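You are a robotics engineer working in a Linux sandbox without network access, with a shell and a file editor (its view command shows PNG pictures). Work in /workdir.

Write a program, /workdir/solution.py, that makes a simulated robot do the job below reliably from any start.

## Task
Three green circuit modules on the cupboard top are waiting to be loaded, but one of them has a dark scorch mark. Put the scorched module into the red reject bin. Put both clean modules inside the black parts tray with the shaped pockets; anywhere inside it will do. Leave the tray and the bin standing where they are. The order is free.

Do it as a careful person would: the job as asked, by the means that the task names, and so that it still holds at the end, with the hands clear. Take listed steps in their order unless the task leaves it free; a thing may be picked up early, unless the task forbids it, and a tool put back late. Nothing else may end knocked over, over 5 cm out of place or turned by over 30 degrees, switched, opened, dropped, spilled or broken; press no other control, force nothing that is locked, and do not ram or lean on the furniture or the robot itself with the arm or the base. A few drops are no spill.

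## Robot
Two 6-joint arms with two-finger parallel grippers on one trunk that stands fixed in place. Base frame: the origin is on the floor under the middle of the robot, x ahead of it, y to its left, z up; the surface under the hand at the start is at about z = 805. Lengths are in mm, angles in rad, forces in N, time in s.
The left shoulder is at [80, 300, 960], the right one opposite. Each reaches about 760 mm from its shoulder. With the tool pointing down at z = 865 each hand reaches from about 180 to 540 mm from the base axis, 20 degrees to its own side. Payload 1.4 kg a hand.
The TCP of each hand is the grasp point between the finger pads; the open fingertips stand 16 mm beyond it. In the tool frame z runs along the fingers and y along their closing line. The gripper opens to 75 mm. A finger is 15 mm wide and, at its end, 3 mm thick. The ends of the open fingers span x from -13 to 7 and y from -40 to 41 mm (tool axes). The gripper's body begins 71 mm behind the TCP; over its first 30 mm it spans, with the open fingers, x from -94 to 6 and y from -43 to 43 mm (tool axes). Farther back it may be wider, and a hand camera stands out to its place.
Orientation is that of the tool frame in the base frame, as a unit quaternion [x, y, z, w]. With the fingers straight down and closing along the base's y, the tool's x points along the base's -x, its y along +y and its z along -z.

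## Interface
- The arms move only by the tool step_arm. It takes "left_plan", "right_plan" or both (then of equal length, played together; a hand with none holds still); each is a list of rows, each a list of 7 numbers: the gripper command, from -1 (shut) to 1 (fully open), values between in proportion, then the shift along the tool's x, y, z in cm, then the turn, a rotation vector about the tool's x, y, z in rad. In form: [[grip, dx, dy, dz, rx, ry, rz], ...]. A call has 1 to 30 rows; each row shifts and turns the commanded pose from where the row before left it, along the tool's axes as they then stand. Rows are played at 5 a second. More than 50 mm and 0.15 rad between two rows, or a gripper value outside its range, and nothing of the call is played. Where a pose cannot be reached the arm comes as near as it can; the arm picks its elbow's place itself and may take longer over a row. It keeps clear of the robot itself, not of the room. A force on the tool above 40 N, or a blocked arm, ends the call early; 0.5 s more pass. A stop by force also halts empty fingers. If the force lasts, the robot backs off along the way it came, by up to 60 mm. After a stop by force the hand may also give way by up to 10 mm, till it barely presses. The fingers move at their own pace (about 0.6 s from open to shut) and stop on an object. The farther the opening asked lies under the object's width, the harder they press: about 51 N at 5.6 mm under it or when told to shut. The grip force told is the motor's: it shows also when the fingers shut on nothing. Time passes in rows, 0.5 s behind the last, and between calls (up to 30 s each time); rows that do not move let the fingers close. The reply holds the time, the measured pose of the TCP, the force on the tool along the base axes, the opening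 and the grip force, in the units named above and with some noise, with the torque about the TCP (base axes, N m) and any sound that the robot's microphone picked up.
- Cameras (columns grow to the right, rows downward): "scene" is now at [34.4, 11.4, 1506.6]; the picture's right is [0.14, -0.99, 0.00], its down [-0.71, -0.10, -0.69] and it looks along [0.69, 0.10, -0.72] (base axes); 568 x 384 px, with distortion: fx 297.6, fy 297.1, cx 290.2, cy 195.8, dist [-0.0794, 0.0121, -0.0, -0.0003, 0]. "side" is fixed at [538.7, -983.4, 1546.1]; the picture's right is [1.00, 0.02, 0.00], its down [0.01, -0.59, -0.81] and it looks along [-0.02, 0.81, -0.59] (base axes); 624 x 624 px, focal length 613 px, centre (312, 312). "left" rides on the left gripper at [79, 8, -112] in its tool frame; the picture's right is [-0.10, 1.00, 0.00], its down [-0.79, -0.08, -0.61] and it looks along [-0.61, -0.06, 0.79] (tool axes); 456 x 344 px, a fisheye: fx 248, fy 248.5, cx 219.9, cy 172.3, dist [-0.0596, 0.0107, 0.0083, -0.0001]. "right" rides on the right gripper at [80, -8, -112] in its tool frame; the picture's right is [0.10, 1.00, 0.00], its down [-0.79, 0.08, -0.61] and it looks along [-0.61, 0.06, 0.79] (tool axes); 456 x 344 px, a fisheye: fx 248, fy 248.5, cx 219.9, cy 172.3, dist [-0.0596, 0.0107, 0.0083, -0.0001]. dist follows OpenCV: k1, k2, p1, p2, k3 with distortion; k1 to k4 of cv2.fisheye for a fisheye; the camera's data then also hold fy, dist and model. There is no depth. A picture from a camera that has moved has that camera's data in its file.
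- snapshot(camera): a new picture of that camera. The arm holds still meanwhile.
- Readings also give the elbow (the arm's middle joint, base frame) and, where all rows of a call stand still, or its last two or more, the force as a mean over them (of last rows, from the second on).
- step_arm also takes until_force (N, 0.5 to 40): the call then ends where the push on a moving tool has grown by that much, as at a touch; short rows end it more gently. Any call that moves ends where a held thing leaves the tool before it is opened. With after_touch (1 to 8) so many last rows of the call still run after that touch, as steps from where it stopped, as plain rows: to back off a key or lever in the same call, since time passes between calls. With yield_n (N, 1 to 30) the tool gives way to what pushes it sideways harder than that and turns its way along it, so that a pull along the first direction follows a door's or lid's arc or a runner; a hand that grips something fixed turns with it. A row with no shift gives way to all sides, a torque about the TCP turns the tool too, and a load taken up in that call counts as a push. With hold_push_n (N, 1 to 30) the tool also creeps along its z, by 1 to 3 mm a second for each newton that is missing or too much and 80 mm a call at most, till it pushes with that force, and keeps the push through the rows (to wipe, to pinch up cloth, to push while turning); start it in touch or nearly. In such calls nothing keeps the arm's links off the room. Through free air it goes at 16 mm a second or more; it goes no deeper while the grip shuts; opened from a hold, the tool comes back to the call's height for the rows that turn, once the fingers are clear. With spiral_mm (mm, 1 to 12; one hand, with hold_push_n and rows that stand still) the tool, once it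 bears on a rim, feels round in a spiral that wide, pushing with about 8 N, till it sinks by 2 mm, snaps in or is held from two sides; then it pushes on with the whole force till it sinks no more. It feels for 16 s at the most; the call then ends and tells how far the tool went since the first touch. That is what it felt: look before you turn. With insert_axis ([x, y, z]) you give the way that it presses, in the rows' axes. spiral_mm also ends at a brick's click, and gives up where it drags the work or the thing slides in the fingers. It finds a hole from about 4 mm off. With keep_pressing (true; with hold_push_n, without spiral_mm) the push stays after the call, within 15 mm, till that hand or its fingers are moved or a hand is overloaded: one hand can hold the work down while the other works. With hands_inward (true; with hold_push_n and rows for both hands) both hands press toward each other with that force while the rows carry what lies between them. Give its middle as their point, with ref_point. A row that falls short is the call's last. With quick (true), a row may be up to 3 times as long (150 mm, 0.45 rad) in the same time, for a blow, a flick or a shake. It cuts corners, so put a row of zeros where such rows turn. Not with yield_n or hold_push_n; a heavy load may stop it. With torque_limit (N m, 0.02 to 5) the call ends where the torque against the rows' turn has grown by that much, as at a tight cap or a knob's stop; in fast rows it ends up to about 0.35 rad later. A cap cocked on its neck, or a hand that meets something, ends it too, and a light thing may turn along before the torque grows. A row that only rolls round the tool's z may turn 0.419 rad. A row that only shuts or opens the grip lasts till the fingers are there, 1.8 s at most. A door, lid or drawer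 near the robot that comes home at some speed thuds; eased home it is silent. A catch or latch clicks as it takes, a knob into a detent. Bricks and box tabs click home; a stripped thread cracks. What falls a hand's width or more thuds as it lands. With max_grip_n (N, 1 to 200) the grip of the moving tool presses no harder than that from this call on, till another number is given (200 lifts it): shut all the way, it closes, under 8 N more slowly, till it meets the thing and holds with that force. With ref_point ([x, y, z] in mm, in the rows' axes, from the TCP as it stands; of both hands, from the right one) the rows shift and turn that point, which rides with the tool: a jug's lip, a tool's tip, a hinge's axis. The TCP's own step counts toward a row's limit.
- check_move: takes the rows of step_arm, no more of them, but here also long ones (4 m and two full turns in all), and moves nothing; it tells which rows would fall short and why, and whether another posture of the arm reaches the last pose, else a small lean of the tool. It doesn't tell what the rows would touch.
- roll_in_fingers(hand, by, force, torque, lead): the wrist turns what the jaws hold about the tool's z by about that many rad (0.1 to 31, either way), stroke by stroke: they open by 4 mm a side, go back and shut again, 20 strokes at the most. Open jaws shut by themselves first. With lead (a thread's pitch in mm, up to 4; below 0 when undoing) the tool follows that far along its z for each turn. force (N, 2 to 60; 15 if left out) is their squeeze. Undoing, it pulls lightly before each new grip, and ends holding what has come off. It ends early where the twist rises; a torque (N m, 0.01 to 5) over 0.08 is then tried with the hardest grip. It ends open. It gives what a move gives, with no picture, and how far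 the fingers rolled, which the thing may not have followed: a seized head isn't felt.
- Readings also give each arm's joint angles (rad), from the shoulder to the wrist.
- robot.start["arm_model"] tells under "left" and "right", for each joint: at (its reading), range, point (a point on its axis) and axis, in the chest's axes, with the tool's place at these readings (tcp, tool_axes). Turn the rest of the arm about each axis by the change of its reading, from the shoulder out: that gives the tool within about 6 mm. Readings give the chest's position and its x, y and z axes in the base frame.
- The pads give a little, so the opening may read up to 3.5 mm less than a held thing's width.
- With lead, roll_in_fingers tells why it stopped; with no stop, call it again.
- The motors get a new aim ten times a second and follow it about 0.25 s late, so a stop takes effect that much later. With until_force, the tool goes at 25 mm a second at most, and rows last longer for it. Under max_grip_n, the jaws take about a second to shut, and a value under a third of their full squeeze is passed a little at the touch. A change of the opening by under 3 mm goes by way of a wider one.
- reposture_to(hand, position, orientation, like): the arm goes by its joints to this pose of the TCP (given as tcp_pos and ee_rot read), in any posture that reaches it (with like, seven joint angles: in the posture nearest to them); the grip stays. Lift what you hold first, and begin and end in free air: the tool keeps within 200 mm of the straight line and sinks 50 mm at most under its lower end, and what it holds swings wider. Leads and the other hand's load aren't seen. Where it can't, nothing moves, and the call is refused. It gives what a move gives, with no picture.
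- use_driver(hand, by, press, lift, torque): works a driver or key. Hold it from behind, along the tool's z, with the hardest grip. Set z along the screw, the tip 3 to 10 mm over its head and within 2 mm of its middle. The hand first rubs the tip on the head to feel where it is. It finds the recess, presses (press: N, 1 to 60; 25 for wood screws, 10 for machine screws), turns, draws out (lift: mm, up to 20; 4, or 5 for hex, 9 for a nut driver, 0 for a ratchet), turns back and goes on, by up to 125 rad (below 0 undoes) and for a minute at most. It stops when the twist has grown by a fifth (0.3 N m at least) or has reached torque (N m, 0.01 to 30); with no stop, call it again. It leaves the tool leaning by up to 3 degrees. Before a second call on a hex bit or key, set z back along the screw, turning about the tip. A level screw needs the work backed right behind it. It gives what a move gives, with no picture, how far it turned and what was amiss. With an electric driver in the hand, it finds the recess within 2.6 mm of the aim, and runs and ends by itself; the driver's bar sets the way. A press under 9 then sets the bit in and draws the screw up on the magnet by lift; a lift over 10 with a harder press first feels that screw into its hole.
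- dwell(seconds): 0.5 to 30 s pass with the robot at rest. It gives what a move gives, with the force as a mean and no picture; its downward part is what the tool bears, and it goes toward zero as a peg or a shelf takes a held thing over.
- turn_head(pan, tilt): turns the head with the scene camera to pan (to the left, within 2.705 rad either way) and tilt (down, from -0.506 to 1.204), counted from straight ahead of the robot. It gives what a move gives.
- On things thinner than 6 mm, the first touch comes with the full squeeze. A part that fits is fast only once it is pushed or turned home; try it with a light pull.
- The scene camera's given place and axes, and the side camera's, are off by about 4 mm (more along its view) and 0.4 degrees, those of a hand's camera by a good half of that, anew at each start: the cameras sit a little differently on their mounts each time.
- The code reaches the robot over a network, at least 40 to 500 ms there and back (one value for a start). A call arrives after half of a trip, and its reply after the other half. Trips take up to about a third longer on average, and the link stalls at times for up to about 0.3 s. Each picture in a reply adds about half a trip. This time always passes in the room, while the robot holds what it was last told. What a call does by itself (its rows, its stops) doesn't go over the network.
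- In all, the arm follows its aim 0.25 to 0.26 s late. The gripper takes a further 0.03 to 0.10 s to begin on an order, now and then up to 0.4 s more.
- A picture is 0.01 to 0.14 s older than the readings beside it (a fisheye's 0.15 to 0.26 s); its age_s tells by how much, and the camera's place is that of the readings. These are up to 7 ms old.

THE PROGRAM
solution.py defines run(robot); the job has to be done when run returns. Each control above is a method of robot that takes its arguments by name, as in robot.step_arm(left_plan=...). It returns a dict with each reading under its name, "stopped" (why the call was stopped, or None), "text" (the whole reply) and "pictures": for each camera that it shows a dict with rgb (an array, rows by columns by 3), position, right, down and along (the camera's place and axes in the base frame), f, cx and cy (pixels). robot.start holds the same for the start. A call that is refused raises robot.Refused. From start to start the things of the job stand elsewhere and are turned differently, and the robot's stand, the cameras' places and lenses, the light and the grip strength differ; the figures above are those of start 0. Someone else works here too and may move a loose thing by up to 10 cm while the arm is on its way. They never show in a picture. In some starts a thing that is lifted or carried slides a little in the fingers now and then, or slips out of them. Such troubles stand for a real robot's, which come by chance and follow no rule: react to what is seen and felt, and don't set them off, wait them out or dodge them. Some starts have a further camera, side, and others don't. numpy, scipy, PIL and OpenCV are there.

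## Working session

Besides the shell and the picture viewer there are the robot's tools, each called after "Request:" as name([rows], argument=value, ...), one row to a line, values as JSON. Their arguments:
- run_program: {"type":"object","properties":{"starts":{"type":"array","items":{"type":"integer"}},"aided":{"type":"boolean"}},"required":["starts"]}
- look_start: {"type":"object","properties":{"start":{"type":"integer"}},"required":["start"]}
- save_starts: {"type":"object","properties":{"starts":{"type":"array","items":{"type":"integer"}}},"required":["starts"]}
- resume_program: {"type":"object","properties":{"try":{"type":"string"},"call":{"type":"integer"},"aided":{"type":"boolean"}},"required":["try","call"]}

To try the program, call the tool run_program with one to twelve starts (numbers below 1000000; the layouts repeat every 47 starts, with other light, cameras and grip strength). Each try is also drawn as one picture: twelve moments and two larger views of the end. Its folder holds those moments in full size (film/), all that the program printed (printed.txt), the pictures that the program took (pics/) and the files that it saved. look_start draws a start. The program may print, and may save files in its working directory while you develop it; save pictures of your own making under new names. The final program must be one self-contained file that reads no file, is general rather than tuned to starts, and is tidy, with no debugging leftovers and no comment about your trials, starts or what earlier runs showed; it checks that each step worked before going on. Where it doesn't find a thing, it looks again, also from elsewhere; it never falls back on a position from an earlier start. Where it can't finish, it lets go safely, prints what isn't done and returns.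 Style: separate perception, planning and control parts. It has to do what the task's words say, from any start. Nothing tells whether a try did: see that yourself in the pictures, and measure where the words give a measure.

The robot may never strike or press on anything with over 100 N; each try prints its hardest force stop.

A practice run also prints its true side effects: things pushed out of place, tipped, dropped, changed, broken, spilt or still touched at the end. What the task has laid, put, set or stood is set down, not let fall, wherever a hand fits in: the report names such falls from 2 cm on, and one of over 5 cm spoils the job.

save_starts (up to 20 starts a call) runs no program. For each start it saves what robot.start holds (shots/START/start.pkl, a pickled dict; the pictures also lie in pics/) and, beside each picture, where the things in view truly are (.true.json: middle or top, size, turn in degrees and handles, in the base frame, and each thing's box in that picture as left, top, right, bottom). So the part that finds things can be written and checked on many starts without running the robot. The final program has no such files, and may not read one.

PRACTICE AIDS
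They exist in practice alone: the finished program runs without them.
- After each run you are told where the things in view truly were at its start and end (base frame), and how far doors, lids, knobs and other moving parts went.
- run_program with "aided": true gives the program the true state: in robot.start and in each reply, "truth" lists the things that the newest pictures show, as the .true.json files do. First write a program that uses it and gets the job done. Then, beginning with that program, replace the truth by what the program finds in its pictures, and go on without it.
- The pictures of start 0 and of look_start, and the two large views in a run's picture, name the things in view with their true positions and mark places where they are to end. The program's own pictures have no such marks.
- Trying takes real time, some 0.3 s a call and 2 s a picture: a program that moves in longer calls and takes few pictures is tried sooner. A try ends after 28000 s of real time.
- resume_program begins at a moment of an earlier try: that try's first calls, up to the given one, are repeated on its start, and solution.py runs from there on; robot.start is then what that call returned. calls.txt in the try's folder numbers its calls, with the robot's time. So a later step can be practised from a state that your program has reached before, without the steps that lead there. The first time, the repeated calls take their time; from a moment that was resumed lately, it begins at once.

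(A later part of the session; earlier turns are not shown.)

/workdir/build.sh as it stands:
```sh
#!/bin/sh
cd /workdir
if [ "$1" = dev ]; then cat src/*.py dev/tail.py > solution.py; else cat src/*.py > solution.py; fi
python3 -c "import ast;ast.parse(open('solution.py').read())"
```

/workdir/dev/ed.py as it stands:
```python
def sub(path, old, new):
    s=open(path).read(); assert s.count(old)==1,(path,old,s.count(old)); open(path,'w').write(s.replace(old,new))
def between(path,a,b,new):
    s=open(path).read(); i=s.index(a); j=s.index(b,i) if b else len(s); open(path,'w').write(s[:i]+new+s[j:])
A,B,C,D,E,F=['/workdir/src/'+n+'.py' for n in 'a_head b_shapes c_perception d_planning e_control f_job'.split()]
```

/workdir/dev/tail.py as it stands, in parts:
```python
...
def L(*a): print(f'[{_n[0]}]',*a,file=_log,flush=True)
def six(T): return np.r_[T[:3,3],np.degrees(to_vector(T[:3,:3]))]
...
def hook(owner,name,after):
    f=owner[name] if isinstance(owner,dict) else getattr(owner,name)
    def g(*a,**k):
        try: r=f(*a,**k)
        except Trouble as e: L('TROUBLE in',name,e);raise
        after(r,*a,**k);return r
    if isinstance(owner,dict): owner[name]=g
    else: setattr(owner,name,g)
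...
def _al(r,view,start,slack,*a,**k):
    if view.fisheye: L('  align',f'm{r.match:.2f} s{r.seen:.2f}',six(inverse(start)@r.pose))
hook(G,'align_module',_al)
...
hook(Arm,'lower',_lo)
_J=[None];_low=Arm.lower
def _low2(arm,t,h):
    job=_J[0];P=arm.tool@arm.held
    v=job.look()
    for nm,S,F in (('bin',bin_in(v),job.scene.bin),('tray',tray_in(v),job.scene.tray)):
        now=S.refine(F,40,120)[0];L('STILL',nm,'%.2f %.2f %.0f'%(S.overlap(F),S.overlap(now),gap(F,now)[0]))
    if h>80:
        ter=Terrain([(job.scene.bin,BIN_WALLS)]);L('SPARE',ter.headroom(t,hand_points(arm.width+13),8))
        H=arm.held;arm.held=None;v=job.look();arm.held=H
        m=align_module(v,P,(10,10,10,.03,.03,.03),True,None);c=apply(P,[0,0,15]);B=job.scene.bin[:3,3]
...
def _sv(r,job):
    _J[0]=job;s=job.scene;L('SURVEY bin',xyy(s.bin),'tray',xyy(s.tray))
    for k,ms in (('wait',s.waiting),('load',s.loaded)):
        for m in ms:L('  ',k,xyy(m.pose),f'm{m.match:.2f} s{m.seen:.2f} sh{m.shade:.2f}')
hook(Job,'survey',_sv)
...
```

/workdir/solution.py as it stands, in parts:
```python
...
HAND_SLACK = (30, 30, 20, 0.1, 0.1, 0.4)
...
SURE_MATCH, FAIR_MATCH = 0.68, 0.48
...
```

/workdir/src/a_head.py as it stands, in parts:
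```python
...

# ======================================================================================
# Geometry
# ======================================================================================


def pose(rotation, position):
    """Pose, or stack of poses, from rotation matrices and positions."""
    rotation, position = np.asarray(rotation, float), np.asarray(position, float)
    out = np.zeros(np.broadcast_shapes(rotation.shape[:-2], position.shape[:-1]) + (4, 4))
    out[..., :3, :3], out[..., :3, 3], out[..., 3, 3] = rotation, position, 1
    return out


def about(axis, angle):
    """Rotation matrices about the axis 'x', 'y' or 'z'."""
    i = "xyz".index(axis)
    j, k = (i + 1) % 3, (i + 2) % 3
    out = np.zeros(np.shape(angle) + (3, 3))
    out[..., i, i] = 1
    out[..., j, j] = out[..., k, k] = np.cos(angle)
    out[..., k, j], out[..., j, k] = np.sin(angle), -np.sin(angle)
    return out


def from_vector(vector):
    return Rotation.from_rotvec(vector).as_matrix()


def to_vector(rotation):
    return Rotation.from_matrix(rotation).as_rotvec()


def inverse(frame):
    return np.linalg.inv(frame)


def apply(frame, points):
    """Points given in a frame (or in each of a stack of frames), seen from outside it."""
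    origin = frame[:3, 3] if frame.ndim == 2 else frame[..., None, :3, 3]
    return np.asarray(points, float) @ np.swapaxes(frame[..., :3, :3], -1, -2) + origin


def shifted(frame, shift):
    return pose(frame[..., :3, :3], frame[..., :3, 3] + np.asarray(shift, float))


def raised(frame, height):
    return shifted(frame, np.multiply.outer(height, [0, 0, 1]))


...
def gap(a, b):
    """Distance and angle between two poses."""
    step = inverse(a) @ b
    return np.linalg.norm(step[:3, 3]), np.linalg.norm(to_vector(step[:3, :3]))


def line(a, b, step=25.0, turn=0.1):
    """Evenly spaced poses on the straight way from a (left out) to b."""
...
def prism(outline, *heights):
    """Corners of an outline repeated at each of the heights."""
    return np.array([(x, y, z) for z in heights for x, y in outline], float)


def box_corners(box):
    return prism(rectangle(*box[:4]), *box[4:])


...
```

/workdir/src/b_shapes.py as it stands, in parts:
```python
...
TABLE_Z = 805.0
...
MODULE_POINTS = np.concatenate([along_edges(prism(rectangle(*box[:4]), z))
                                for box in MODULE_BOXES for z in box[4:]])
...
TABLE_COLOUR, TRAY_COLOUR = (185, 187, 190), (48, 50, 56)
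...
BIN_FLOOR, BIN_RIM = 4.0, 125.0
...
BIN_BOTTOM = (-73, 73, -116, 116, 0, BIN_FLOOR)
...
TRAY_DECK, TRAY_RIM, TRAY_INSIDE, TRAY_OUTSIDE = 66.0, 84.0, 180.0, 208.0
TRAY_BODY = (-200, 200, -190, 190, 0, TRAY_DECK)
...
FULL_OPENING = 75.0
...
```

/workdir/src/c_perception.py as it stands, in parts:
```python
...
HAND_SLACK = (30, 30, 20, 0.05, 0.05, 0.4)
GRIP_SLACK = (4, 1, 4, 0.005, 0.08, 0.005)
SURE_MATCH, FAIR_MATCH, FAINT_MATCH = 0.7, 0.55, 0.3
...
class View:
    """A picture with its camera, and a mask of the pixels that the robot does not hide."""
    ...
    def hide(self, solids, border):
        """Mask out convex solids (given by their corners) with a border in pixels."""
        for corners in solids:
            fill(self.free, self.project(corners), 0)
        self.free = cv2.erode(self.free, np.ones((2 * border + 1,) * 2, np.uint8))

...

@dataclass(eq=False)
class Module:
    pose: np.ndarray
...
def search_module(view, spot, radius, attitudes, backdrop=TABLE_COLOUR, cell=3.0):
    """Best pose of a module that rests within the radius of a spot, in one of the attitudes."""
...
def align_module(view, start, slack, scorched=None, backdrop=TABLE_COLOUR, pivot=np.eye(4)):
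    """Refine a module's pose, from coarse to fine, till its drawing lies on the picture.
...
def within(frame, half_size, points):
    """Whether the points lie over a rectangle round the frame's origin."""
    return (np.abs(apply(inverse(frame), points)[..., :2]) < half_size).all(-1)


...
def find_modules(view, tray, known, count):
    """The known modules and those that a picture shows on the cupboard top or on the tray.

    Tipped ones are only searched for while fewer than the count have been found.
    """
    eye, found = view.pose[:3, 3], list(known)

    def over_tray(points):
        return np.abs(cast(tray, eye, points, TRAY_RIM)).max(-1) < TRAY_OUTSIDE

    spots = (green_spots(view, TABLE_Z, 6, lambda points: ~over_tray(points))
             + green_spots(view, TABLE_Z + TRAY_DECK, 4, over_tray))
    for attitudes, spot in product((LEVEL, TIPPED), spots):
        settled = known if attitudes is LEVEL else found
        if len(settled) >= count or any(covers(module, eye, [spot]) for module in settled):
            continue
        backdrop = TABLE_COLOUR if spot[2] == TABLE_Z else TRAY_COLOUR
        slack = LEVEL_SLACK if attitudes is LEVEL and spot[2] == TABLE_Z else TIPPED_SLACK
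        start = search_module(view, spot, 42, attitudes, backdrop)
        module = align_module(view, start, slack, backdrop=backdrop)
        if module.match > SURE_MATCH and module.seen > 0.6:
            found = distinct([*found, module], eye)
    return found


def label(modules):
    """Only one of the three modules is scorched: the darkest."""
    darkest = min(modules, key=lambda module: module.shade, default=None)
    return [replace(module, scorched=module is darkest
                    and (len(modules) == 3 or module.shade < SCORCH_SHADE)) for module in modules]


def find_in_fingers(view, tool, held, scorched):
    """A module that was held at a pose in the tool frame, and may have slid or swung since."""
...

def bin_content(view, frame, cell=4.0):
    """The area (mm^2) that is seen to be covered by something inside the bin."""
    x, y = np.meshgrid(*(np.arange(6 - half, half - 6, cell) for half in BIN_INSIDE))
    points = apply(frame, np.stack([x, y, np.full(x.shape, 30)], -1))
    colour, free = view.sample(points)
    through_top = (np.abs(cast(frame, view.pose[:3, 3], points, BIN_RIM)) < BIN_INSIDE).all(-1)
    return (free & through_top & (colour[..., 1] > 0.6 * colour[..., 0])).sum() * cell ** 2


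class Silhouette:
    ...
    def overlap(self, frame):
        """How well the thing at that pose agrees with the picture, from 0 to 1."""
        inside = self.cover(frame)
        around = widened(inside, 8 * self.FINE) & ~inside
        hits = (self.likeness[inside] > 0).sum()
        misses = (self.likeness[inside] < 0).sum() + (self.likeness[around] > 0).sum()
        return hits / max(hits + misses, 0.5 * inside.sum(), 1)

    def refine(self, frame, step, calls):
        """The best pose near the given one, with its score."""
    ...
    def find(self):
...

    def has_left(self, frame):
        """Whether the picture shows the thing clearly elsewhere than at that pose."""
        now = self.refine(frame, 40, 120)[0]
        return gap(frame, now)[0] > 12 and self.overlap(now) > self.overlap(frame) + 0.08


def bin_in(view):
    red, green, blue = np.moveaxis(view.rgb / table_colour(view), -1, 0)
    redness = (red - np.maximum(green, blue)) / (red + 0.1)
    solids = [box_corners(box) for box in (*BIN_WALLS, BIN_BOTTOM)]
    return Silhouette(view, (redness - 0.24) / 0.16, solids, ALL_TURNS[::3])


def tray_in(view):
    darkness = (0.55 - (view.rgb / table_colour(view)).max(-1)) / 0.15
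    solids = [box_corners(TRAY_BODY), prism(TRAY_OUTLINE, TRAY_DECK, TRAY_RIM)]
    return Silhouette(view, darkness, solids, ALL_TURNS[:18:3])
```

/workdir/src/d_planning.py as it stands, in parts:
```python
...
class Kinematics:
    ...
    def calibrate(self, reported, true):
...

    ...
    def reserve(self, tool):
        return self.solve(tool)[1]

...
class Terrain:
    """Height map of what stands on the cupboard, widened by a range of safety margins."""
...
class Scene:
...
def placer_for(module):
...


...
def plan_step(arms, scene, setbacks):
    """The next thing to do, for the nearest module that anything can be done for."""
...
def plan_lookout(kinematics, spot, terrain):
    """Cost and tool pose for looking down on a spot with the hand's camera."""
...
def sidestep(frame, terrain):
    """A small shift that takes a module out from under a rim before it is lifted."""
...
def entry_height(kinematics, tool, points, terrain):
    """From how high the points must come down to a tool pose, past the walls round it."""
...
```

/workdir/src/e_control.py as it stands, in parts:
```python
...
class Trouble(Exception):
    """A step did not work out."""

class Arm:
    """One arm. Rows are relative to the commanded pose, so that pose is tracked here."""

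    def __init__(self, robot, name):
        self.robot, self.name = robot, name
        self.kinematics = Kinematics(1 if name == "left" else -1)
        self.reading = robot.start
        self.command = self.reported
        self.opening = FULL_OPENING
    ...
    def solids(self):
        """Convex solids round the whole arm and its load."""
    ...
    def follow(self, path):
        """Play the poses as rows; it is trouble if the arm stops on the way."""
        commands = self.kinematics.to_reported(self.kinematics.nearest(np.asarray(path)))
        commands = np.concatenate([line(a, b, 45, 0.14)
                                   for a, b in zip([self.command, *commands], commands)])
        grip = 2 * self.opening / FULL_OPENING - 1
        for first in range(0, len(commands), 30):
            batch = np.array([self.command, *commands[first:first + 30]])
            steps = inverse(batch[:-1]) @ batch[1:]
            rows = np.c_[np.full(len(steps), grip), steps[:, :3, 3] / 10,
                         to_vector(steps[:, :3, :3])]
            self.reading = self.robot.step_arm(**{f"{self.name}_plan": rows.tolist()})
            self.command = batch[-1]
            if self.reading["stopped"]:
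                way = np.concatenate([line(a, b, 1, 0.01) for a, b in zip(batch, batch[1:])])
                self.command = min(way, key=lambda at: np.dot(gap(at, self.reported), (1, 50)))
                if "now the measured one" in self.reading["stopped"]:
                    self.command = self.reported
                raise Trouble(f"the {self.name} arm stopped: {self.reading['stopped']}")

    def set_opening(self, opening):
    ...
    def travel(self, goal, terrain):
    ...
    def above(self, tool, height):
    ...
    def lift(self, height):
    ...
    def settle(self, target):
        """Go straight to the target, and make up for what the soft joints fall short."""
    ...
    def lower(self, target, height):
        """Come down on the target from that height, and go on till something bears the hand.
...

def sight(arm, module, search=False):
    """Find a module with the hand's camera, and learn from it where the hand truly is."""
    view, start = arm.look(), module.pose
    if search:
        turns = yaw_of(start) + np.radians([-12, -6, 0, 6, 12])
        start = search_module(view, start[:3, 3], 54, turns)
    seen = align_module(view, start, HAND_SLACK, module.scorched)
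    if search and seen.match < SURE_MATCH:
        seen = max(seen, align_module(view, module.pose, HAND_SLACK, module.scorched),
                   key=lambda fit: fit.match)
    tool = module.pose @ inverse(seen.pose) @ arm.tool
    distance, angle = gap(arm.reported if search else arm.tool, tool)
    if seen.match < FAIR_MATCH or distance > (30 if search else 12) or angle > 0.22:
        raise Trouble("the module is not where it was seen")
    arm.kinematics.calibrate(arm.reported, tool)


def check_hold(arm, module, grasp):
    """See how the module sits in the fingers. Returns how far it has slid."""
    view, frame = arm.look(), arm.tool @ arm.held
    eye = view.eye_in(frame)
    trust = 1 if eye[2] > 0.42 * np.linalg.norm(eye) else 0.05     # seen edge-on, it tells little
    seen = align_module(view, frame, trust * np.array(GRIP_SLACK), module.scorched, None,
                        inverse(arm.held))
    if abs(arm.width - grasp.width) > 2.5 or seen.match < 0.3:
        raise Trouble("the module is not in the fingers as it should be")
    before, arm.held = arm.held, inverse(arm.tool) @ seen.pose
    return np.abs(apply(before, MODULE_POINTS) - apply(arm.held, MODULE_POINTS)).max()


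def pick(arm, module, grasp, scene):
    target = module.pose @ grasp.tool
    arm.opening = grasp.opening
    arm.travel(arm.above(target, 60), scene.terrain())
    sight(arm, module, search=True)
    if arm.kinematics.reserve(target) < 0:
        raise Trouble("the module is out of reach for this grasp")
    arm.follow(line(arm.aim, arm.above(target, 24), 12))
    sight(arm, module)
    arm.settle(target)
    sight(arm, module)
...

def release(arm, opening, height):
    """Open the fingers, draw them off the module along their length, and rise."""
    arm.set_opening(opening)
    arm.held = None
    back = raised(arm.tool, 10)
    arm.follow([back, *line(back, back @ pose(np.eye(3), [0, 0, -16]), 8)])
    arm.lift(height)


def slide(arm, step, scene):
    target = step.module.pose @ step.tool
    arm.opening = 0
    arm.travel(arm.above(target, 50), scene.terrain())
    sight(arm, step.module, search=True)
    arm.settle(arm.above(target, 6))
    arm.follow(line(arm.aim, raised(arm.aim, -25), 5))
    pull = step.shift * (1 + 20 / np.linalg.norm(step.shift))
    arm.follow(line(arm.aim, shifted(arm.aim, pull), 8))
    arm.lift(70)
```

```bash
cd /workdir/dev && python3 - <<'E'
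from ed import *
sub(C,'TABLE_Z + TRAY_DECK, 4, over_tray','TABLE_Z + TRAY_DECK - 5, 4, over_tray')
between(E,'def sight(','def release','''def sight(arm, module, search=False):
    """Find a module with the hand's camera.

    One that lies flat on the cupboard top has a well known pose, and so shows where the hand
    truly is. Of any other it is the pose that is corrected.
    """
    view, starts = arm.look(), [module.pose]
    backdrop, slack = (TABLE_COLOUR, HAND_SLACK) if module.on_table else (None, LOOSE_SLACK)
    if search:
        spot = np.r_[module.pose[:2, 3], apply(module.pose, MODULE_POINTS)[:, 2].min()]
        attitudes = about("z", np.radians([-12, -6, 0, 6, 12])) @ module.pose[:3, :3]
        starts.append(search_module(view, spot, 54, attitudes))
    seen = max((align_module(view, start, slack, module.scorched, backdrop) for start in starts),
               key=lambda fit: fit.match)
    tool = module.pose @ inverse(seen.pose) @ arm.tool
    distance, angle = gap(arm.reported if search else arm.tool, tool)
    moved = module.on_table and (distance > (30 if search else 12) or angle > 0.22)
    if moved or seen.match < FAIR_MATCH:
        raise Trouble("the module is not where it was seen")
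    if module.on_table:
        arm.kinematics.calibrate(arm.reported, tool)
    else:
        module.pose = seen.pose


def check_hold(arm, module, grasp):
    """See how the module sits in the fingers. Returns how far it has slid."""
    seen = find_in_fingers(arm.look(), arm.tool, arm.held, module.scorched)
    if abs(arm.width - grasp.width) > 2.5 or seen.match < FAINT_MATCH:
        raise Trouble("the module is not in the fingers as it should be")
    before, arm.held = arm.held, inverse(arm.tool) @ seen.pose
    return np.abs(apply(before, MODULE_POINTS) - apply(arm.held, MODULE_POINTS)).max()


def pick(arm, module, grasp, scene):
    def target():
        return module.pose @ grasp.tool

    arm.opening = grasp.opening
    arm.travel(arm.above(target(), 60), scene.terrain())
    sight(arm, module, search=True)
    if arm.kinematics.reserve(target()) < 0:
        raise Trouble("the module is out of reach for this grasp")
    arm.follow(line(arm.aim, arm.above(target(), 24), 12))
    sight(arm, module)
    arm.settle(target())
    sight(arm, module)
    if gap(arm.tool, target())[0] > 3:
        arm.settle(target())
    if gap(arm.tool, target())[0] > 8:
        raise Trouble("the fingers did not get round the module")
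    arm.set_opening(0)
    if arm.width > grasp.width + 5:     # the tips have caught the board under the connector
        arm.set_opening(grasp.opening)
        arm.lift(30)
        arm.settle(raised(target(), 7))
        arm.set_opening(0)
    if abs(arm.width - grasp.width) > 2.5:
        raise Trouble("the fingers did not shut on the module as planned")
    arm.held = inverse(grasp.tool)
    aside = sidestep(module.pose, scene.terrain(without=module))
    if aside.any():
        arm.follow(line(arm.aim, raised(shifted(arm.aim, aside), 12), 8))
    arm.lift(42)
    check_hold(arm, module, grasp)


''')
sub(C,'GRIP_SLACK = (4','LOOSE_SLACK = (30, 30, 30, 0.3, 0.3, 0.4)\nGRIP_SLACK = (4')
sub(E,'''def slide(arm''','''def let_go(arm, module, grasp, scene):
    """Give up a transfer. A module that is still in the fingers is set down where it was."""
    if arm.held is not None:
        arm.set_opening(0)
        if arm.width > 8:
            target = module.pose @ inverse(arm.held)
            arm.travel(arm.above(target, 35), scene.terrain(without=module))
            arm.lower(target, 35)
    release(arm, grasp.opening, 40)


def slide(arm''')
sub(E,'''            self.reading = self.robot.step_arm(**{f"{self.name}_plan": rows.tolist()})
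''','''            try:
                self.reading = self.robot.step_arm(**{f"{self.name}_plan": rows.tolist()})
            except self.robot.Refused as refusal:
                raise Trouble(f"a move of the {self.name} arm was refused: {refusal}") from None
''')
open(F,'w').write('''# ======================================================================================
# The job
# ======================================================================================


class Job:
    """Look at the whole scene, do the one step that it calls for, and look again."""

    GAZES = ((0.0, 0.9), (-0.35, 0.85), (0.35, 0.85), (0.0, 1.1))
    LOOKOUTS = prism([(620, 130), (620, 430), (620, -130), (620, -430)], TABLE_Z)
    MOST_STEPS = 24

    def __init__(self, robot):
        self.robot = robot
        self.arms = {name: Arm(robot, name) for name in ("left", "right")}
        self.scene = None
        self.bin_used = False         # whether a module has been seen in the bin
        self.setbacks = Counter()     # failures by hand and grasp

    def look(self, camera="scene"):
        view = View(self.robot.snapshot(camera=camera)["pictures"][camera])
        view.hide([solid for arm in self.arms.values() for solid in arm.solids()], 2)
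        return view

    def head_views(self):
        for pan, tilt in self.GAZES:
            self.robot.turn_head(pan=pan, tilt=tilt)
            yield self.look()

    def view_from_above(self, spot):
        """A picture of a spot from the hand's camera that can best be held over it."""
        terrain = self.scene.terrain()
        _, tool, arm = min(((*plan_lookout(arm.kinematics, spot, terrain), arm)
                            for arm in self.arms.values()), key=lambda option: option[0])
        self.park(but=arm)
        arm.opening = FULL_OPENING
        arm.travel(tool, terrain)
        return arm.look()

    def further_views(self):
        yield self.view_from_above(self.scene.bin[:3, 3])
        self.park()
        yield from self.head_views()
        if "side" in self.robot.start["pictures"]:
            yield self.look("side")
        yield from map(self.view_from_above, self.LOOKOUTS)

    def find_containers(self):
        """The poses of the bin and the tray, and the picture that shows them."""
        for view in self.head_views():
            shapes = bin_in(view), tray_in(view)
            frames = [shape.find() for shape in shapes]
            if all(shape.overlap(frame) > 0.7 for shape, frame in zip(shapes, frames)):
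                return *frames, view
        raise Trouble("the bin and the tray are not both to be seen")

    def survey(self):
        """Look, from as many places as it takes, till all three modules are accounted for."""
        self.park()
        bin_pose, tray, first = self.find_containers()
        found = []
        for view in chain([first], self.further_views()):
            self.bin_used |= bin_holds_module(view, bin_pose)
            found = find_modules(view, tray, found, 3 - self.bin_used)
            self.bin_used &= len(found) < 3
            self.scene = make_scene(bin_pose, tray, label(found), self.scene)
            if len(found) + self.bin_used == 3:
                break
        self.park()

    def track_containers(self):
        """Whether the bin or the tray has been moved; the scene is brought up to date."""
        view, scene = next(self.head_views()), self.scene
        before = [scene.bin, scene.tray]
        scene.bin, scene.tray = bin_in(view).track(scene.bin), tray_in(view).track(scene.tray)
        return not np.array_equal(before, [scene.bin, scene.tray])

    def carry(self, arm, step):
        """Bring the held module over its place. Returns the tool's target and height over it."""
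        for _ in range(4):
            terrain = self.scene.terrain(without=step.module)
            if step.stage is None:
                cost, target = placer_for(step.module)(arm.kinematics, step.grasp, arm.held,
                                                       self.scene, terrain, effort=3)
                if not np.isfinite(cost):
                    raise Trouble("there is no way to set the module down as it is held")
            else:
                target = step.stage @ inverse(arm.held)
            height = entry_height(arm.kinematics, target, arm.points, terrain)
            arm.travel(arm.above(target, height), terrain)
            moved = self.track_containers()
            if check_hold(arm, step.module, step.grasp) < 6 and not moved:
                return target, height
        raise Trouble("the module keeps shifting in the fingers")

    def transfer(self, arm, step):
        pick(arm, step.module, step.grasp, self.scene)
        target, height = self.carry(arm, step)
        if arm.lower(target, height) > 30:
            arm.lift(height)
            raise Trouble("something is in the way of the module")
        release(arm, step.grasp.parting, height + 10)
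        if step.stage is None and step.module.scorched:
            view = self.view_from_above(self.scene.bin[:3, 3])
            self.bin_used = bin_holds_module(view, self.scene.bin)

    def attempt(self, step):
        arm = self.arms[step.hand]
        try:
            if isinstance(step, Slide):
                slide(arm, step, self.scene)
            else:
                self.transfer(arm, step)
        except Trouble as trouble:
            print(f"Looking again: {trouble}.")
            if isinstance(step, Slide):
                insist(arm.lift, 60)
            else:
                self.setbacks[step.hand, step.grasp] += 1
                insist(let_go, arm, step.module, step.grasp, self.scene)

    def park(self, but=None):
        terrain = self.scene.terrain() if self.scene else Terrain([])
        for arm in self.arms.values():
            if arm is not but:
                insist(arm.park, terrain)

    def work(self):
        for arm in self.arms.values():
            insist(arm.lift, max(TABLE_Z + BIN_RIM + 70 - arm.tool[2, 3], 10))
        self.survey()
        for _ in range(self.MOST_STEPS):
            step = plan_step({name: arm.kinematics for name, arm in self.arms.items()},
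                             self.scene, self.setbacks)
            if step is None:
                break
            self.attempt(step)
            self.survey()

    def left_undone(self):
        waiting, loaded = (self.scene.waiting, self.scene.loaded) if self.scene else ([], [])
        undone = []
        if not self.bin_used or any(module.scorched for module in waiting):
            undone.append("the scorched module is not seen in the reject bin")
        if len(loaded) < 2:
            undone.append(f"{len(loaded)} of the 2 clean modules seen in the tray")
        return undone


def run(robot):
    job = Job(robot)
    try:
        job.work()
    except Trouble as trouble:
        print(f"Stopped: {trouble}.")
        with suppress(Trouble):
            job.park()
    undone = job.left_undone()
    print(f"Not done: {'; '.join(undone)}." if undone else "All three modules are sorted.")
''')
sub(E,'''class Arm:''','''def insist(action, *arguments):
    """Do something that can be begun anew from wherever it was stopped, three times at most."""
    for _ in range(2):
        with suppress(Trouble):
            return action(*arguments)
    return action(*arguments)


class Arm:''')
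sub(C,'''def bin_content(view, frame, cell=4.0):
    """The area (mm^2) that is seen to be covered by something inside the bin."""''','''def bin_holds_module(view, frame, cell=4.0):
    """Whether a good patch of what is seen through the bin's open top is not red."""''')
sub(C,'''    return (free & through_top & (colour[..., 1] > 0.6 * colour[..., 0])).sum() * cell ** 2
''','''    covered = free & through_top & (colour[..., 1] > 0.6 * colour[..., 0])
    return bool(covered.sum() * cell ** 2 > 1200)
''')
between(C,'    def has_left','def bin_in','''    def track(self, frame):
        """The same pose, unless the picture shows the thing clearly elsewhere."""
        now = self.refine(frame, 40, 120)[0]
        moved = gap(frame, now)[0] > 12 and self.overlap(now) > self.overlap(frame) + 0.08
        return now if moved else frame


''')
sub(D,'''@dataclass(eq=False)
class Grasp''','''def make_scene(bin_pose, tray, modules, earlier):
    """The scene as it has been seen. What an earlier one knew of the cupboard top is kept."""
    loaded = [module for module in modules if not module.scorched
              and within(tray, TRAY_INSIDE + 12, apply(module.pose, MODULE_POINTS)).all()]
    waiting = [module for module in modules if module not in loaded]
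    ground = [apply(bin_pose, box_corners(BIN_BOTTOM)), apply(tray, 0.8 * box_corners(TRAY_BODY))]
    ground += [apply(module.pose, MODULE_POINTS) for module in waiting if module.on_table]
    ground += [earlier.ground] if earlier else []
    return Scene(bin_pose, tray, waiting, loaded, np.concatenate(ground))


@dataclass(eq=False)
class Grasp''')
between('tail.py','_J=[None];_low','def _ps','''_J=[None]
hook(G,'bin_holds_module',lambda r,v,*a:(r or v.fisheye) and L('INBIN',r,v.fisheye))
hook(Job,'track_containers',lambda r,*a:r and L('CONTAINER MOVED'))
hook(G,'let_go',lambda r,*a:L('let go'))
hook(G,'pick',lambda r,*a:None)
hook(Job,'transfer',lambda r,*a:None)
hook(Job,'find_containers',lambda r,*a:L('containers %.2f %.2f'%(bin_in(r[2]).overlap(r[0]),tray_in(r[2]).overlap(r[1]))))
hook(G,'find_in_fingers',lambda r,v,t,h,s:L('  fingers m%.2f'%r.match,six(inverse(t)@r.pose@inverse(h))))
''')
sub('tail.py',"if view.fisheye: L(","if view.fisheye and len(a)<3: L(")
sub('tail.py',"sh{m.shade:.2f}'","sh{m.shade:.2f} t{np.degrees(np.arccos(min(1,m.pose[2,2]))):.0f}'")
E
cd .. && ./build.sh dev && awk 'length>100{print FILENAME": "FNR}' src/*.py; python3 -m pyflakes --version; python3 --version
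```

```text
Python 3.13.15
python3.13: No module named pyflakes
```

Request:
run_program(starts=[8], aided=true)

```text
start 8: the program ran to its end; ended at 225 s after 145 calls; force stops 0; side effects: none; picture: runs/015_start8/film.png
truly, at the start (base frame, mm): scorched control module middle [457.0, -308.0, 820.0], turned 66.0 degrees; red reject bin middle [761.0, -318.0, 867.0], turned -3.0 degrees; control module middle [408.0, -10.0, 820.0], turned 172.0 degrees; high parts tray middle [567.0, 316.0, 847.0], turned 82.0 degrees; control module middle [718.0, -27.0, 820.0], turned 87.0 degrees
truly, at the end (base frame, mm): scorched control module middle [762.0, -333.0, 824.0], turned -89.0 degrees; red reject bin middle [762.0, -318.0, 867.0], turned -3.0 degrees; control module middle [482.0, 277.0, 886.0], turned 130.0 degrees; high parts tray middle [567.0, 316.0, 847.0], turned 82.0 degrees; control module middle [612.0, 407.0, 886.0], turned 44.0 degrees
truly, parts that move: right stock cupboard door turns from 0 (shut) to 88 (open) degrees: 0 at the start, 0 to 0 on the way, 0 at the end
All three modules are sorted.
```

```bash
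cd /workdir; cat > dev/lg.sh <<'E'
#!/bin/sh
for r in "$@"; do echo "== $r"; grep -E "PLAN|TROUBLE|lower over|INBIN|MOVED|SOUND|REFUSED|let go|REACH" $r/log.txt | grep -v "in pick the module is not\|in transfer the\|INBIN True False" | sed -E 's/ +/ /g; s/\[ /[/g; s/([0-9])\.[0-9]?([] ,])/\1\2/g; s/PLAN (Transfer )?//; s/the module is //' | cut -c1-150; done
E
chmod +x dev/lg.sh; grep -vE "   move|align|STILL|settle" runs/015_start8/log.txt | sed -E 's/ +/ /g' | cut -c1-150
```

```text
[8] containers 0.95 0.96
[8] SURVEY bin [ 770.6 -322. 805. -3.4] tray [573.4 313. 805. 82.6]
[8] wait [410.7 -9.8 805. 172.5] m0.92 s1.00 sh1.01 t0
[8] wait [ 461.1 -310.2 805. 65.9] m0.90 s1.00 sh0.28 t0
[8] wait [721.4 -26.9 805. 87.6] m0.87 s1.00 sh0.94 t0
[8] PLAN Transfer left c [410.7 -9.8 805. 172.5] $8 pinch2+12 None
[10] sight shift [-2.3 -5.4 0.2] skew [ 1.4 -3.1 0.6]
[12] sight shift [-1.1 -8.3 1.8] skew [ 1.4 -3.4 0.9]
[17] sight shift [-1.3 -7. -0.3] skew [ 1.4 -3.4 0.9]
[20] fingers m0.81 [ 0.9 -0.1 0.3 0.1 0.4 -0.4]
[20] hold slid 1.9096509189708897 w 15.8
[24] fingers m0.87 [-0. 0.2 0.1 -0. 0.4 -0.2]
[24] hold slid 0.6169898454185372 w 15.8
[31] lower over -3.9711688251844635 pred [480.6 270.9 882.1] yaw 130 tilt 0 low 867 true ([481.0, 276.0, 889.0], 130.0, 4, [870.0, 908.0])
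[38] containers 0.95 0.93
[38] SURVEY bin [ 770.8 -322.2 805. -3.5] tray [573.2 313.2 805. 82.6]
[38] wait [ 461. -310.1 805. 65.9] m0.90 s1.00 sh0.28 t0
[38] wait [721.3 -26.9 805. 87.7] m0.86 s1.00 sh0.93 t0
[38] load [488.9 282. 862.2 129.9] m0.90 s1.00 sh0.96 t1
[38] PLAN Transfer right S [ 461. -310.1 805. 65.9] $47 pinch+0 [ 472.9 -293.9 805. -34.8]
[40] sight shift [ 7. -5.2 8. ] skew [-1.3 0.9 -4.1]
[42] sight shift [ 5.7 -2.9 4.3] skew [ 1. 0.5 -3.6]
[47] sight shift [ 6. -0.2 3.1] skew [ 2.1 0.7 -3.3]
[50] fingers m0.68 [ 2.2 -0. -0.6 -0.2 -0.1 0.1]
[50] hold slid 2.3001742208501383 w 15.7
[54] fingers m0.84 [-2.3 1.5 0.3 0.4 -0.4 0.1]
[54] hold slid 2.5530737617286263 w 15.7
[61] lower over 0.9532300029900398 pred [ 477.4 -294.6 820.7] yaw -35 tilt 1 low 805 true ([467.0, -293.0, 821.0], -34.0, 2, [805.0, 838.0])
[68] containers 0.95 0.93
[68] SURVEY bin [ 770.5 -322.2 805. -3.5] tray [573.3 313.3 805. 82.6]
[68] wait [ 470.1 -295.8 805. -34.2] m0.90 s1.00 sh0.30 t0
[68] wait [721.3 -26.9 805. 87.6] m0.86 s1.00 sh0.94 t0
[68] load [488.9 282. 862.3 129.9] m0.90 s1.00 sh0.96 t1
[68] PLAN Transfer right S [ 470.1 -295.8 805. -34.2] $23 endA+0 None
[70] sight shift [ 6.2 -6.3 6.5] skew [-0.1 -0.4 -3.3]
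[72] sight shift [ 4.8 -4.1 6.4] skew [ 1.1 -1.4 -3.1]
[76] sight shift [ 6. -1.6 6.7] skew [ 0.8 -3.3 -3.5]
[79] fingers m0.85 [ 3.5 0.1 -2. -0. -0.1 -0.1]
[79] hold slid 3.4911184501958488 w 45.6
[84] fingers m0.65 [-1.1 -1.1 2.1 0. -0.2 -0.1]
[84] hold slid 2.3740220740357856 w 45.6
[91] lower over 9.72936887523224 pred [ 787.5 -340.5 876.6] yaw -92 tilt 70 low 819 true ([771.0, -333.0, 866.0], -92.0, 68, [809.0, 924.0])
[96] INBIN True True
[100] containers 0.95 0.93
[100] SURVEY bin [ 771.5 -322.1 805. -3.4] tray [573.4 312.9 805. 82.6]
[100] wait [721.3 -26.9 805. 87.7] m0.86 s1.00 sh0.94 t0
[100] load [488.9 281.9 862.3 129.9] m0.90 s1.00 sh0.95 t1
[100] PLAN Slide right c [721.3 -26.9 805. 87.7] $16 [-166.2 -69.1 -0. ]
[103] sight shift [-4.1 5. -1.9] skew [ 1.1 -1.4 -3.6]
[113] containers 0.95 0.93
[113] SURVEY bin [ 771.5 -322.1 805. -3.4] tray [574. 313.7 805. 82.5]
[113] wait [ 543.5 -106.2 805. 86.7] m0.92 s1.00 sh0.91 t0
[113] load [488.9 282. 862.3 129.9] m0.90 s1.00 sh0.95 t1
[113] PLAN Transfer left c [ 543.5 -106.2 805. 86.7] $35 endB+42 None
[115] sight shift [-4.4 -6.8 5.6] skew [ 0.9 -2.3 0.2]
[117] sight shift [-4.4 -7.1 2.6] skew [ 0.9 -2.8 0.1]
[121] sight shift [-3.8 -6.4 1.2] skew [ 1.2 -3.7 0.3]
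[125] fingers m0.79 [ 1.1 -0. 0.5 -0. 0.1 0. ]
[125] hold slid 1.307473940318026 w 45.1
[130] fingers m0.81 [ 0.1 -0. 0.1 -0. 0.4 0. ]
[130] hold slid 0.8180490723568354 w 45.1
[138] lower over -2.580383548767486 pred [609.5 392.8 885.6] yaw 43 tilt 2 low 868 true ([611.0, 406.0, 890.0], 44.0, 5, [870.0, 910.0])
[145] containers 0.95 0.90
[145] SURVEY bin [ 771.5 -322.1 805. -3.4] tray [572.1 313.4 805. 82.9]
[145] load [488.9 282. 862.3 129.9] m0.90 s1.00 sh0.95 t1
[145] load [618. 412.6 864.2 45. ] m0.88 s1.00 sh1.01 t1
[145] PLAN none
```

View /workdir/runs/015_start8/film.png

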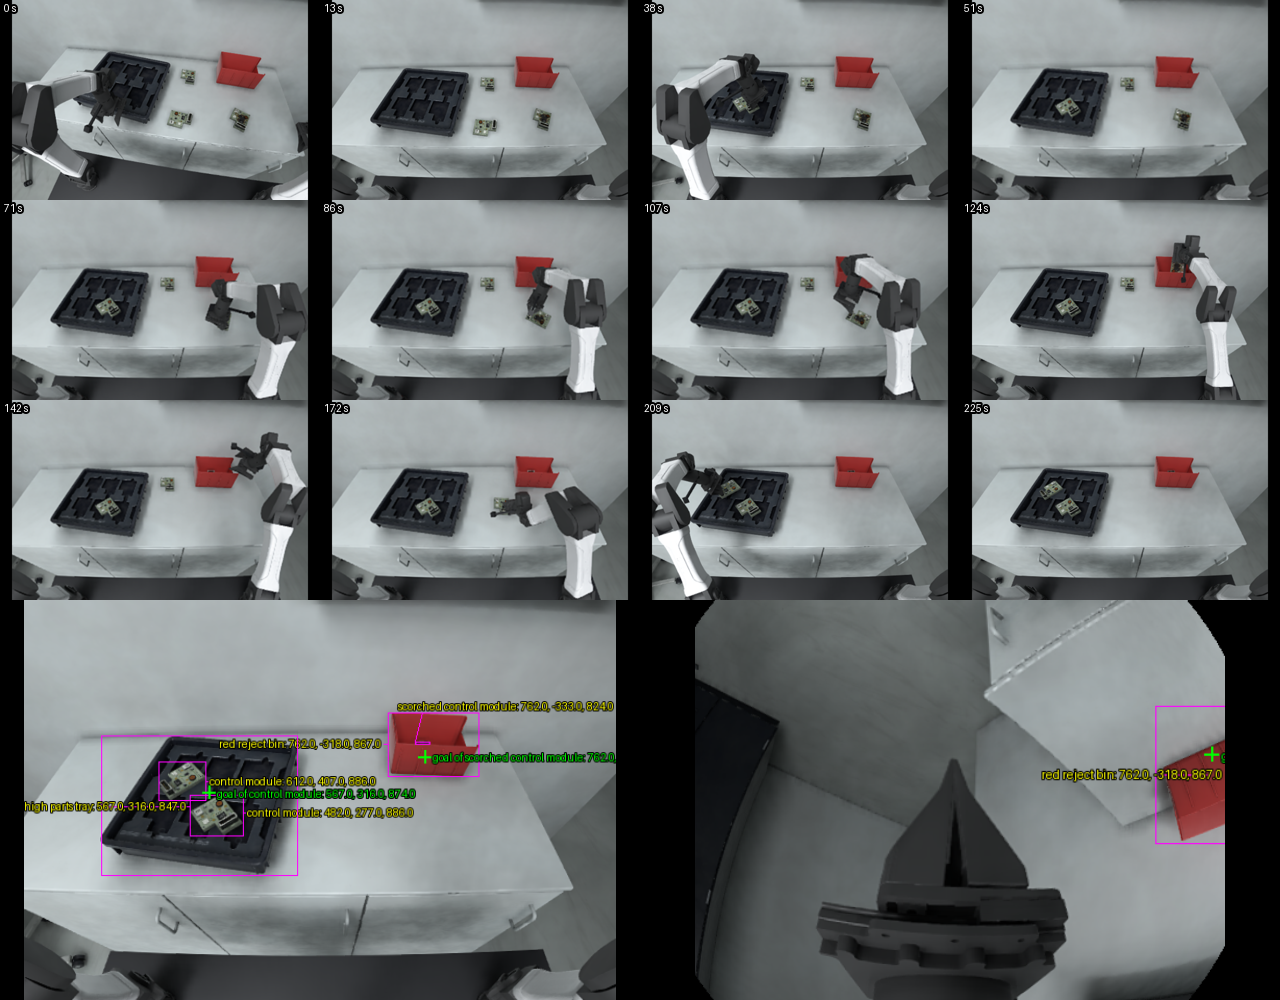

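```bash
cd /workdir/dev && python3 - <<'E'
from ed import *
sub(C,'TABLE_Z + TRAY_DECK - 5, 4, over_tray','TABLE_Z + TRAY_DECK, 4, over_tray')
E
cd .. && ./build.sh dev
```

```text
(no output)
```

Request:
run_program(starts=[7,9,10,11,12,13,14,15,17,18,20,21], aided=true)

```text
start 7: the program ran to its end; ended at 179 s after 105 calls; force stops 0; side effects: none; picture: runs/016_start7/film.png
truly, at the start (base frame, mm): scorched control module middle [461.0, -116.0, 820.0], turned 93.0 degrees; red reject bin middle [662.0, -183.0, 867.0], turned 156.0 degrees; control module middle [431.0, 59.0, 820.0], turned 77.0 degrees; high parts tray middle [681.0, 482.0, 847.0], turned -85.0 degrees; control module middle [683.0, 69.0, 820.0], turned 44.0 degrees
truly, at the end (base frame, mm): scorched control module middle [672.0, -164.0, 824.0], turned 155.0 degrees; red reject bin middle [662.0, -183.0, 867.0], turned 156.0 degrees; control module middle [589.0, 411.0, 885.0], turned 147.0 degrees; high parts tray middle [681.0, 482.0, 847.0], turned -85.0 degrees; control module middle [623.0, 562.0, 886.0], turned 85.0 degrees
truly, parts that move: middle stock cupboard door turns from 0 (shut) to 88 (open) degrees: 0 at the start, 0 to 0 on the way, 0 at the end
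All three modules are sorted.

start 9: the program ran to its end; ended at 229 s after 149 calls; force stops 0; side effects: none; picture: runs/016_start9/film.png
truly, at the start (base frame, mm): scorched control module middle [375.0, -248.0, 820.0], turned 130.0 degrees; red reject bin middle [627.0, -319.0, 867.0], turned 14.0 degrees; control module middle [400.0, -35.0, 820.0], turned 170.0 degrees; high parts tray middle [662.0, 340.0, 847.0], turned 1.0 degrees; control module middle [553.0, -36.0, 820.0], turned -62.0 degrees
truly, at the end (base frame, mm): scorched control module middle [614.0, -305.0, 824.0], turned -180.0 degrees; red reject bin middle [627.0, -319.0, 867.0], turned 14.0 degrees; control module middle [572.0, 270.0, 883.0], turned 139.0 degrees; high parts tray middle [662.0, 340.0, 847.0], turned 1.0 degrees; control module middle [613.0, 381.0, 886.0], turned 55.0 degrees
Looking again: the module is not where it was seen.
All three modules are sorted.

start 10: the program ran to its end; ended at 199 s after 127 calls; force stops 0; side effects: none; picture: runs/016_start10/film.png
truly, at the start (base frame, mm): scorched control module middle [482.0, -192.0, 820.0], turned 149.0 degrees; red reject bin middle [713.0, -316.0, 867.0], turned 103.0 degrees; control module middle [504.0, 54.0, 820.0], turned -4.0 degrees; high parts tray middle [612.0, 375.0, 847.0], turned -176.0 degrees; control module middle [644.0, 22.0, 820.0], turned -150.0 degrees
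truly, at the end (base frame, mm): scorched control module middle [716.0, -326.0, 824.0], turned -90.0 degrees; red reject bin middle [713.0, -316.0, 867.0], turned 103.0 degrees; control module middle [539.0, 368.0, 886.0], turned 142.0 degrees; high parts tray middle [612.0, 375.0, 847.0], turned -176.0 degrees; control module middle [638.0, 296.0, 886.0], turned 130.0 degrees
All three modules are sorted.

start 11: the program ran to its end; ended at 157 s after 105 calls; force stops 0; side effects: none; picture: runs/016_start11/film.png
truly, at the start (base frame, mm): scorched control module middle [406.0, -24.0, 820.0], turned -80.0 degrees; red reject bin middle [630.0, -145.0, 867.0], turned 4.0 degrees; control module middle [427.0, 97.0, 820.0], turned 104.0 degrees; high parts tray middle [594.0, 465.0, 847.0], turned -120.0 degrees; control module middle [649.0, 66.0, 820.0], turned 133.0 degrees
truly, at the end (base frame, mm): scorched control module middle [635.0, -153.0, 824.0], turned -179.0 degrees; red reject bin middle [630.0, -145.0, 867.0], turned 4.0 degrees; control module middle [497.0, 454.0, 886.0], turned 107.0 degrees; high parts tray middle [594.0, 465.0, 847.0], turned -120.0 degrees; control module middle [636.0, 504.0, 886.0], turned -169.0 degrees
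truly, parts that move: middle stock cupboard door turns from 0 (shut) to 88 (open) degrees: 0 at the start, 0 to 0 on the way, 0 at the end
All three modules are sorted.

start 12: the program ran to its end; ended at 202 s after 128 calls; force stops 0; side effects: none; picture: runs/016_start12/film.png
truly, at the start (base frame, mm): scorched control module middle [383.0, -136.0, 820.0], turned 93.0 degrees; red reject bin middle [695.0, -226.0, 867.0], turned -168.0 degrees; control module middle [456.0, 39.0, 820.0], turned 147.0 degrees; high parts tray middle [595.0, 413.0, 847.0], turned 40.0 degrees; control module middle [693.0, -1.0, 820.0], turned -165.0 degrees
truly, at the end (base frame, mm): scorched control module middle [717.0, -217.0, 824.0], turned -164.0 degrees; red reject bin middle [695.0, -226.0, 867.0], turned -168.0 degrees; control module middle [505.0, 440.0, 886.0], turned 156.0 degrees; high parts tray middle [595.0, 413.0, 847.0], turned 40.0 degrees; control module middle [608.0, 333.0, 886.0], turned 166.0 degrees
truly, parts that move: right stock cupboard door turns from 0 (shut) to 88 (open) degrees: 0 at the start, 0 to 0 on the way, 0 at the end
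Looking again: the module is not where it was seen.
All three modules are sorted.

start 13: the program ran to its end; ended at 211 s after 127 calls; force stops 0; side effects: none; picture: runs/016_start13/film.png
truly, at the start (base frame, mm): scorched control module middle [407.0, -98.0, 820.0], turned -162.0 degrees; red reject bin middle [716.0, -123.0, 867.0], turned 9.0 degrees; control module middle [356.0, 80.0, 820.0], turned -81.0 degrees; high parts tray middle [600.0, 505.0, 847.0], turned 120.0 degrees; control module middle [606.0, 113.0, 820.0], turned -59.0 degrees
truly, at the end (base frame, mm): scorched control module middle [716.0, -150.0, 824.0], turned -75.0 degrees; red reject bin middle [716.0, -123.0, 867.0], turned 9.0 degrees; control module middle [529.0, 521.0, 886.0], turned 80.0 degrees; high parts tray middle [600.0, 505.0, 847.0], turned 120.0 degrees; control module middle [609.0, 390.0, 886.0], turned -94.0 degrees
truly, parts that move: middle stock cupboard door turns from 0 (shut) to 88 (open) degrees: 0 at the start, 0 to 0 on the way, 0 at the end
Looking again: the left arm stopped: stopped in row 1 (left hand): the held thing left the tool; the commanded pose is now the measured one.
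All three modules are sorted.

start 14: the program ran to its end; ended at 304 s after 154 calls; force stops 0; side effects: none; picture: runs/016_start14/film.png
truly, at the start (base frame, mm): scorched control module middle [424.0, -122.0, 820.0], turned -80.0 degrees; red reject bin middle [775.0, -77.0, 867.0], turned -152.0 degrees; control module middle [388.0, 106.0, 820.0], turned 85.0 degrees; high parts tray middle [627.0, 383.0, 847.0], turned 1.0 degrees; control module middle [560.0, 52.0, 820.0], turned 20.0 degrees
truly, at the end (base frame, mm): scorched control module middle [711.0, -22.0, 853.0], turned -112.0 degrees; red reject bin middle [774.0, -77.0, 867.0], turned -152.0 degrees; control module middle [537.0, 311.0, 883.0], turned 138.0 degrees; high parts tray middle [627.0, 383.0, 847.0], turned 1.0 degrees; control module middle [600.0, 451.0, 886.0], turned 50.0 degrees
Looking again: the module is not in the fingers as it should be.
All three modules are sorted.

start 15: the program ran to its end; ended at 964 s after 223 calls; force stops 0; side effects: none; picture: runs/016_start15/film.png
truly, at the start (base frame, mm): scorched control module middle [391.0, -288.0, 820.0], turned 54.0 degrees; red reject bin middle [549.0, -469.0, 867.0], turned -88.0 degrees; control module middle [369.0, -120.0, 820.0], turned -110.0 degrees; high parts tray middle [597.0, 214.0, 847.0], turned -89.0 degrees; control module middle [569.0, -161.0, 820.0], turned 57.0 degrees
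truly, at the end (base frame, mm): scorched control module middle [535.0, -463.0, 824.0], turned -88.0 degrees; red reject bin middle [549.0, -469.0, 867.0], turned -88.0 degrees; control module middle [422.0, -211.0, 814.0], turned 65.0 degrees; high parts tray middle [597.0, 214.0, 847.0], turned -89.0 degrees; control module middle [530.0, 219.0, 886.0], turned 136.0 degrees
Looking again: the left arm stopped: stopped in row 14 (left hand): the held thing left the tool; the commanded pose is now the measured one.
Looking again: the right arm stopped: stopped in row 8 (right hand): the held thing left the tool; the commanded pose is now the measured one.
Not done: 1 of the 2 clean modules seen in the tray.

start 17: the program ran to its end; ended at 218 s after 139 calls; force stops 0; side effects: none; picture: runs/016_start17/film.png
truly, at the start (base frame, mm): scorched control module middle [418.0, -467.0, 820.0], turned -149.0 degrees; red reject bin middle [680.0, -501.0, 867.0], turned -108.0 degrees; control module middle [411.0, -321.0, 820.0], turned 65.0 degrees; high parts tray middle [543.0, 145.0, 847.0], turned 52.0 degrees; control module middle [641.0, -274.0, 820.0], turned -95.0 degrees
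truly, at the end (base frame, mm): scorched control module middle [651.0, -498.0, 824.0], turned -112.0 degrees; red reject bin middle [680.0, -501.0, 867.0], turned -108.0 degrees; control module middle [502.0, 94.0, 886.0], turned 87.0 degrees; high parts tray middle [543.0, 145.0, 847.0], turned 52.0 degrees; control module middle [519.0, 236.0, 886.0], turned 108.0 degrees
truly, parts that move: right stock cupboard door turns from 0 (shut) to 88 (open) degrees: 0 at the start, 0 to 0 on the way, 0 at the end
All three modules are sorted.

start 18: the program ran to its end; ended at 213 s after 112 calls; force stops 0; side effects: none; picture: runs/016_start18/film.png
truly, at the start (base frame, mm): scorched control module middle [399.0, -321.0, 820.0], turned 3.0 degrees; red reject bin middle [682.0, -294.0, 867.0], turned 177.0 degrees; control module middle [406.0, -184.0, 820.0], turned 6.0 degrees; high parts tray middle [479.0, 208.0, 847.0], turned -90.0 degrees; control module middle [547.0, -89.0, 820.0], turned 177.0 degrees
truly, at the end (base frame, mm): scorched control module middle [680.0, -320.0, 824.0], turned -82.0 degrees; red reject bin middle [682.0, -294.0, 867.0], turned 177.0 degrees; control module middle [436.0, 262.0, 886.0], turned 50.0 degrees; high parts tray middle [479.0, 208.0, 847.0], turned -90.0 degrees; control module middle [490.0, 102.0, 886.0], turned -135.0 degrees
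truly, parts that move: right stock cupboard door turns from 0 (shut) to 88 (open) degrees: 0 at the start, 0 to 0 on the way, 0 at the end
Looking again: the module is not where it was seen.
All three modules are sorted.

start 20: the program ran to its end; ended at 377 s after 248 calls; force stops 0; side effects: none; picture: runs/016_start20/film.png
truly, at the start (base frame, mm): scorched control module middle [463.0, -404.0, 820.0], turned 157.0 degrees; red reject bin middle [646.0, -470.0, 867.0], turned -161.0 degrees; control module middle [453.0, -208.0, 820.0], turned 126.0 degrees; high parts tray middle [606.0, 215.0, 847.0], turned 46.0 degrees; control module middle [620.0, -224.0, 820.0], turned 38.0 degrees
truly, at the end (base frame, mm): scorched control module middle [615.0, -446.0, 824.0], turned -66.0 degrees; red reject bin middle [637.0, -473.0, 867.0], turned -158.0 degrees; control module middle [519.0, 238.0, 886.0], turned 92.0 degrees; high parts tray middle [606.0, 215.0, 847.0], turned 46.0 degrees; control module middle [655.0, 274.0, 886.0], turned 3.0 degrees
Looking again: the module is out of reach for this grasp.
Looking again: the module is not where it was seen.
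Looking again: the module is out of reach for this grasp.
Looking again: there is no way to set the module down as it is held.
All three modules are sorted.

start 21: the program ran to its end; ended at 2136 s after 482 calls; force stops 0; side effects: mod was dropped, not set down; scorched control module was let fall 13 cm into its place; picture: runs/016_start21/film.png
truly, at the start (base frame, mm): scorched control module middle [433.0, -142.0, 820.0], turned 177.0 degrees; red reject bin middle [660.0, -184.0, 867.0], turned 3.0 degrees; control module middle [412.0, 5.0, 820.0], turned 13.0 degrees; high parts tray middle [517.0, 371.0, 847.0], turned 69.0 degrees; control module middle [658.0, -2.0, 820.0], turned -92.0 degrees
truly, at the end (base frame, mm): scorched control module middle [473.0, -51.0, 814.0], turned -147.0 degrees; red reject bin middle [662.0, -184.0, 867.0], turned 2.0 degrees; control module middle [439.0, 373.0, 886.0], turned 115.0 degrees; high parts tray middle [517.0, 371.0, 847.0], turned 69.0 degrees; control module middle [493.0, 86.0, 820.0], turned -55.0 degrees
Looking again: the right arm stopped: stopped in row 18 (right hand): the held thing left the tool; the commanded pose is now the measured one.
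Not done: the scorched module is not seen in the reject bin; 1 of the 2 clean modules seen in the tray.
```

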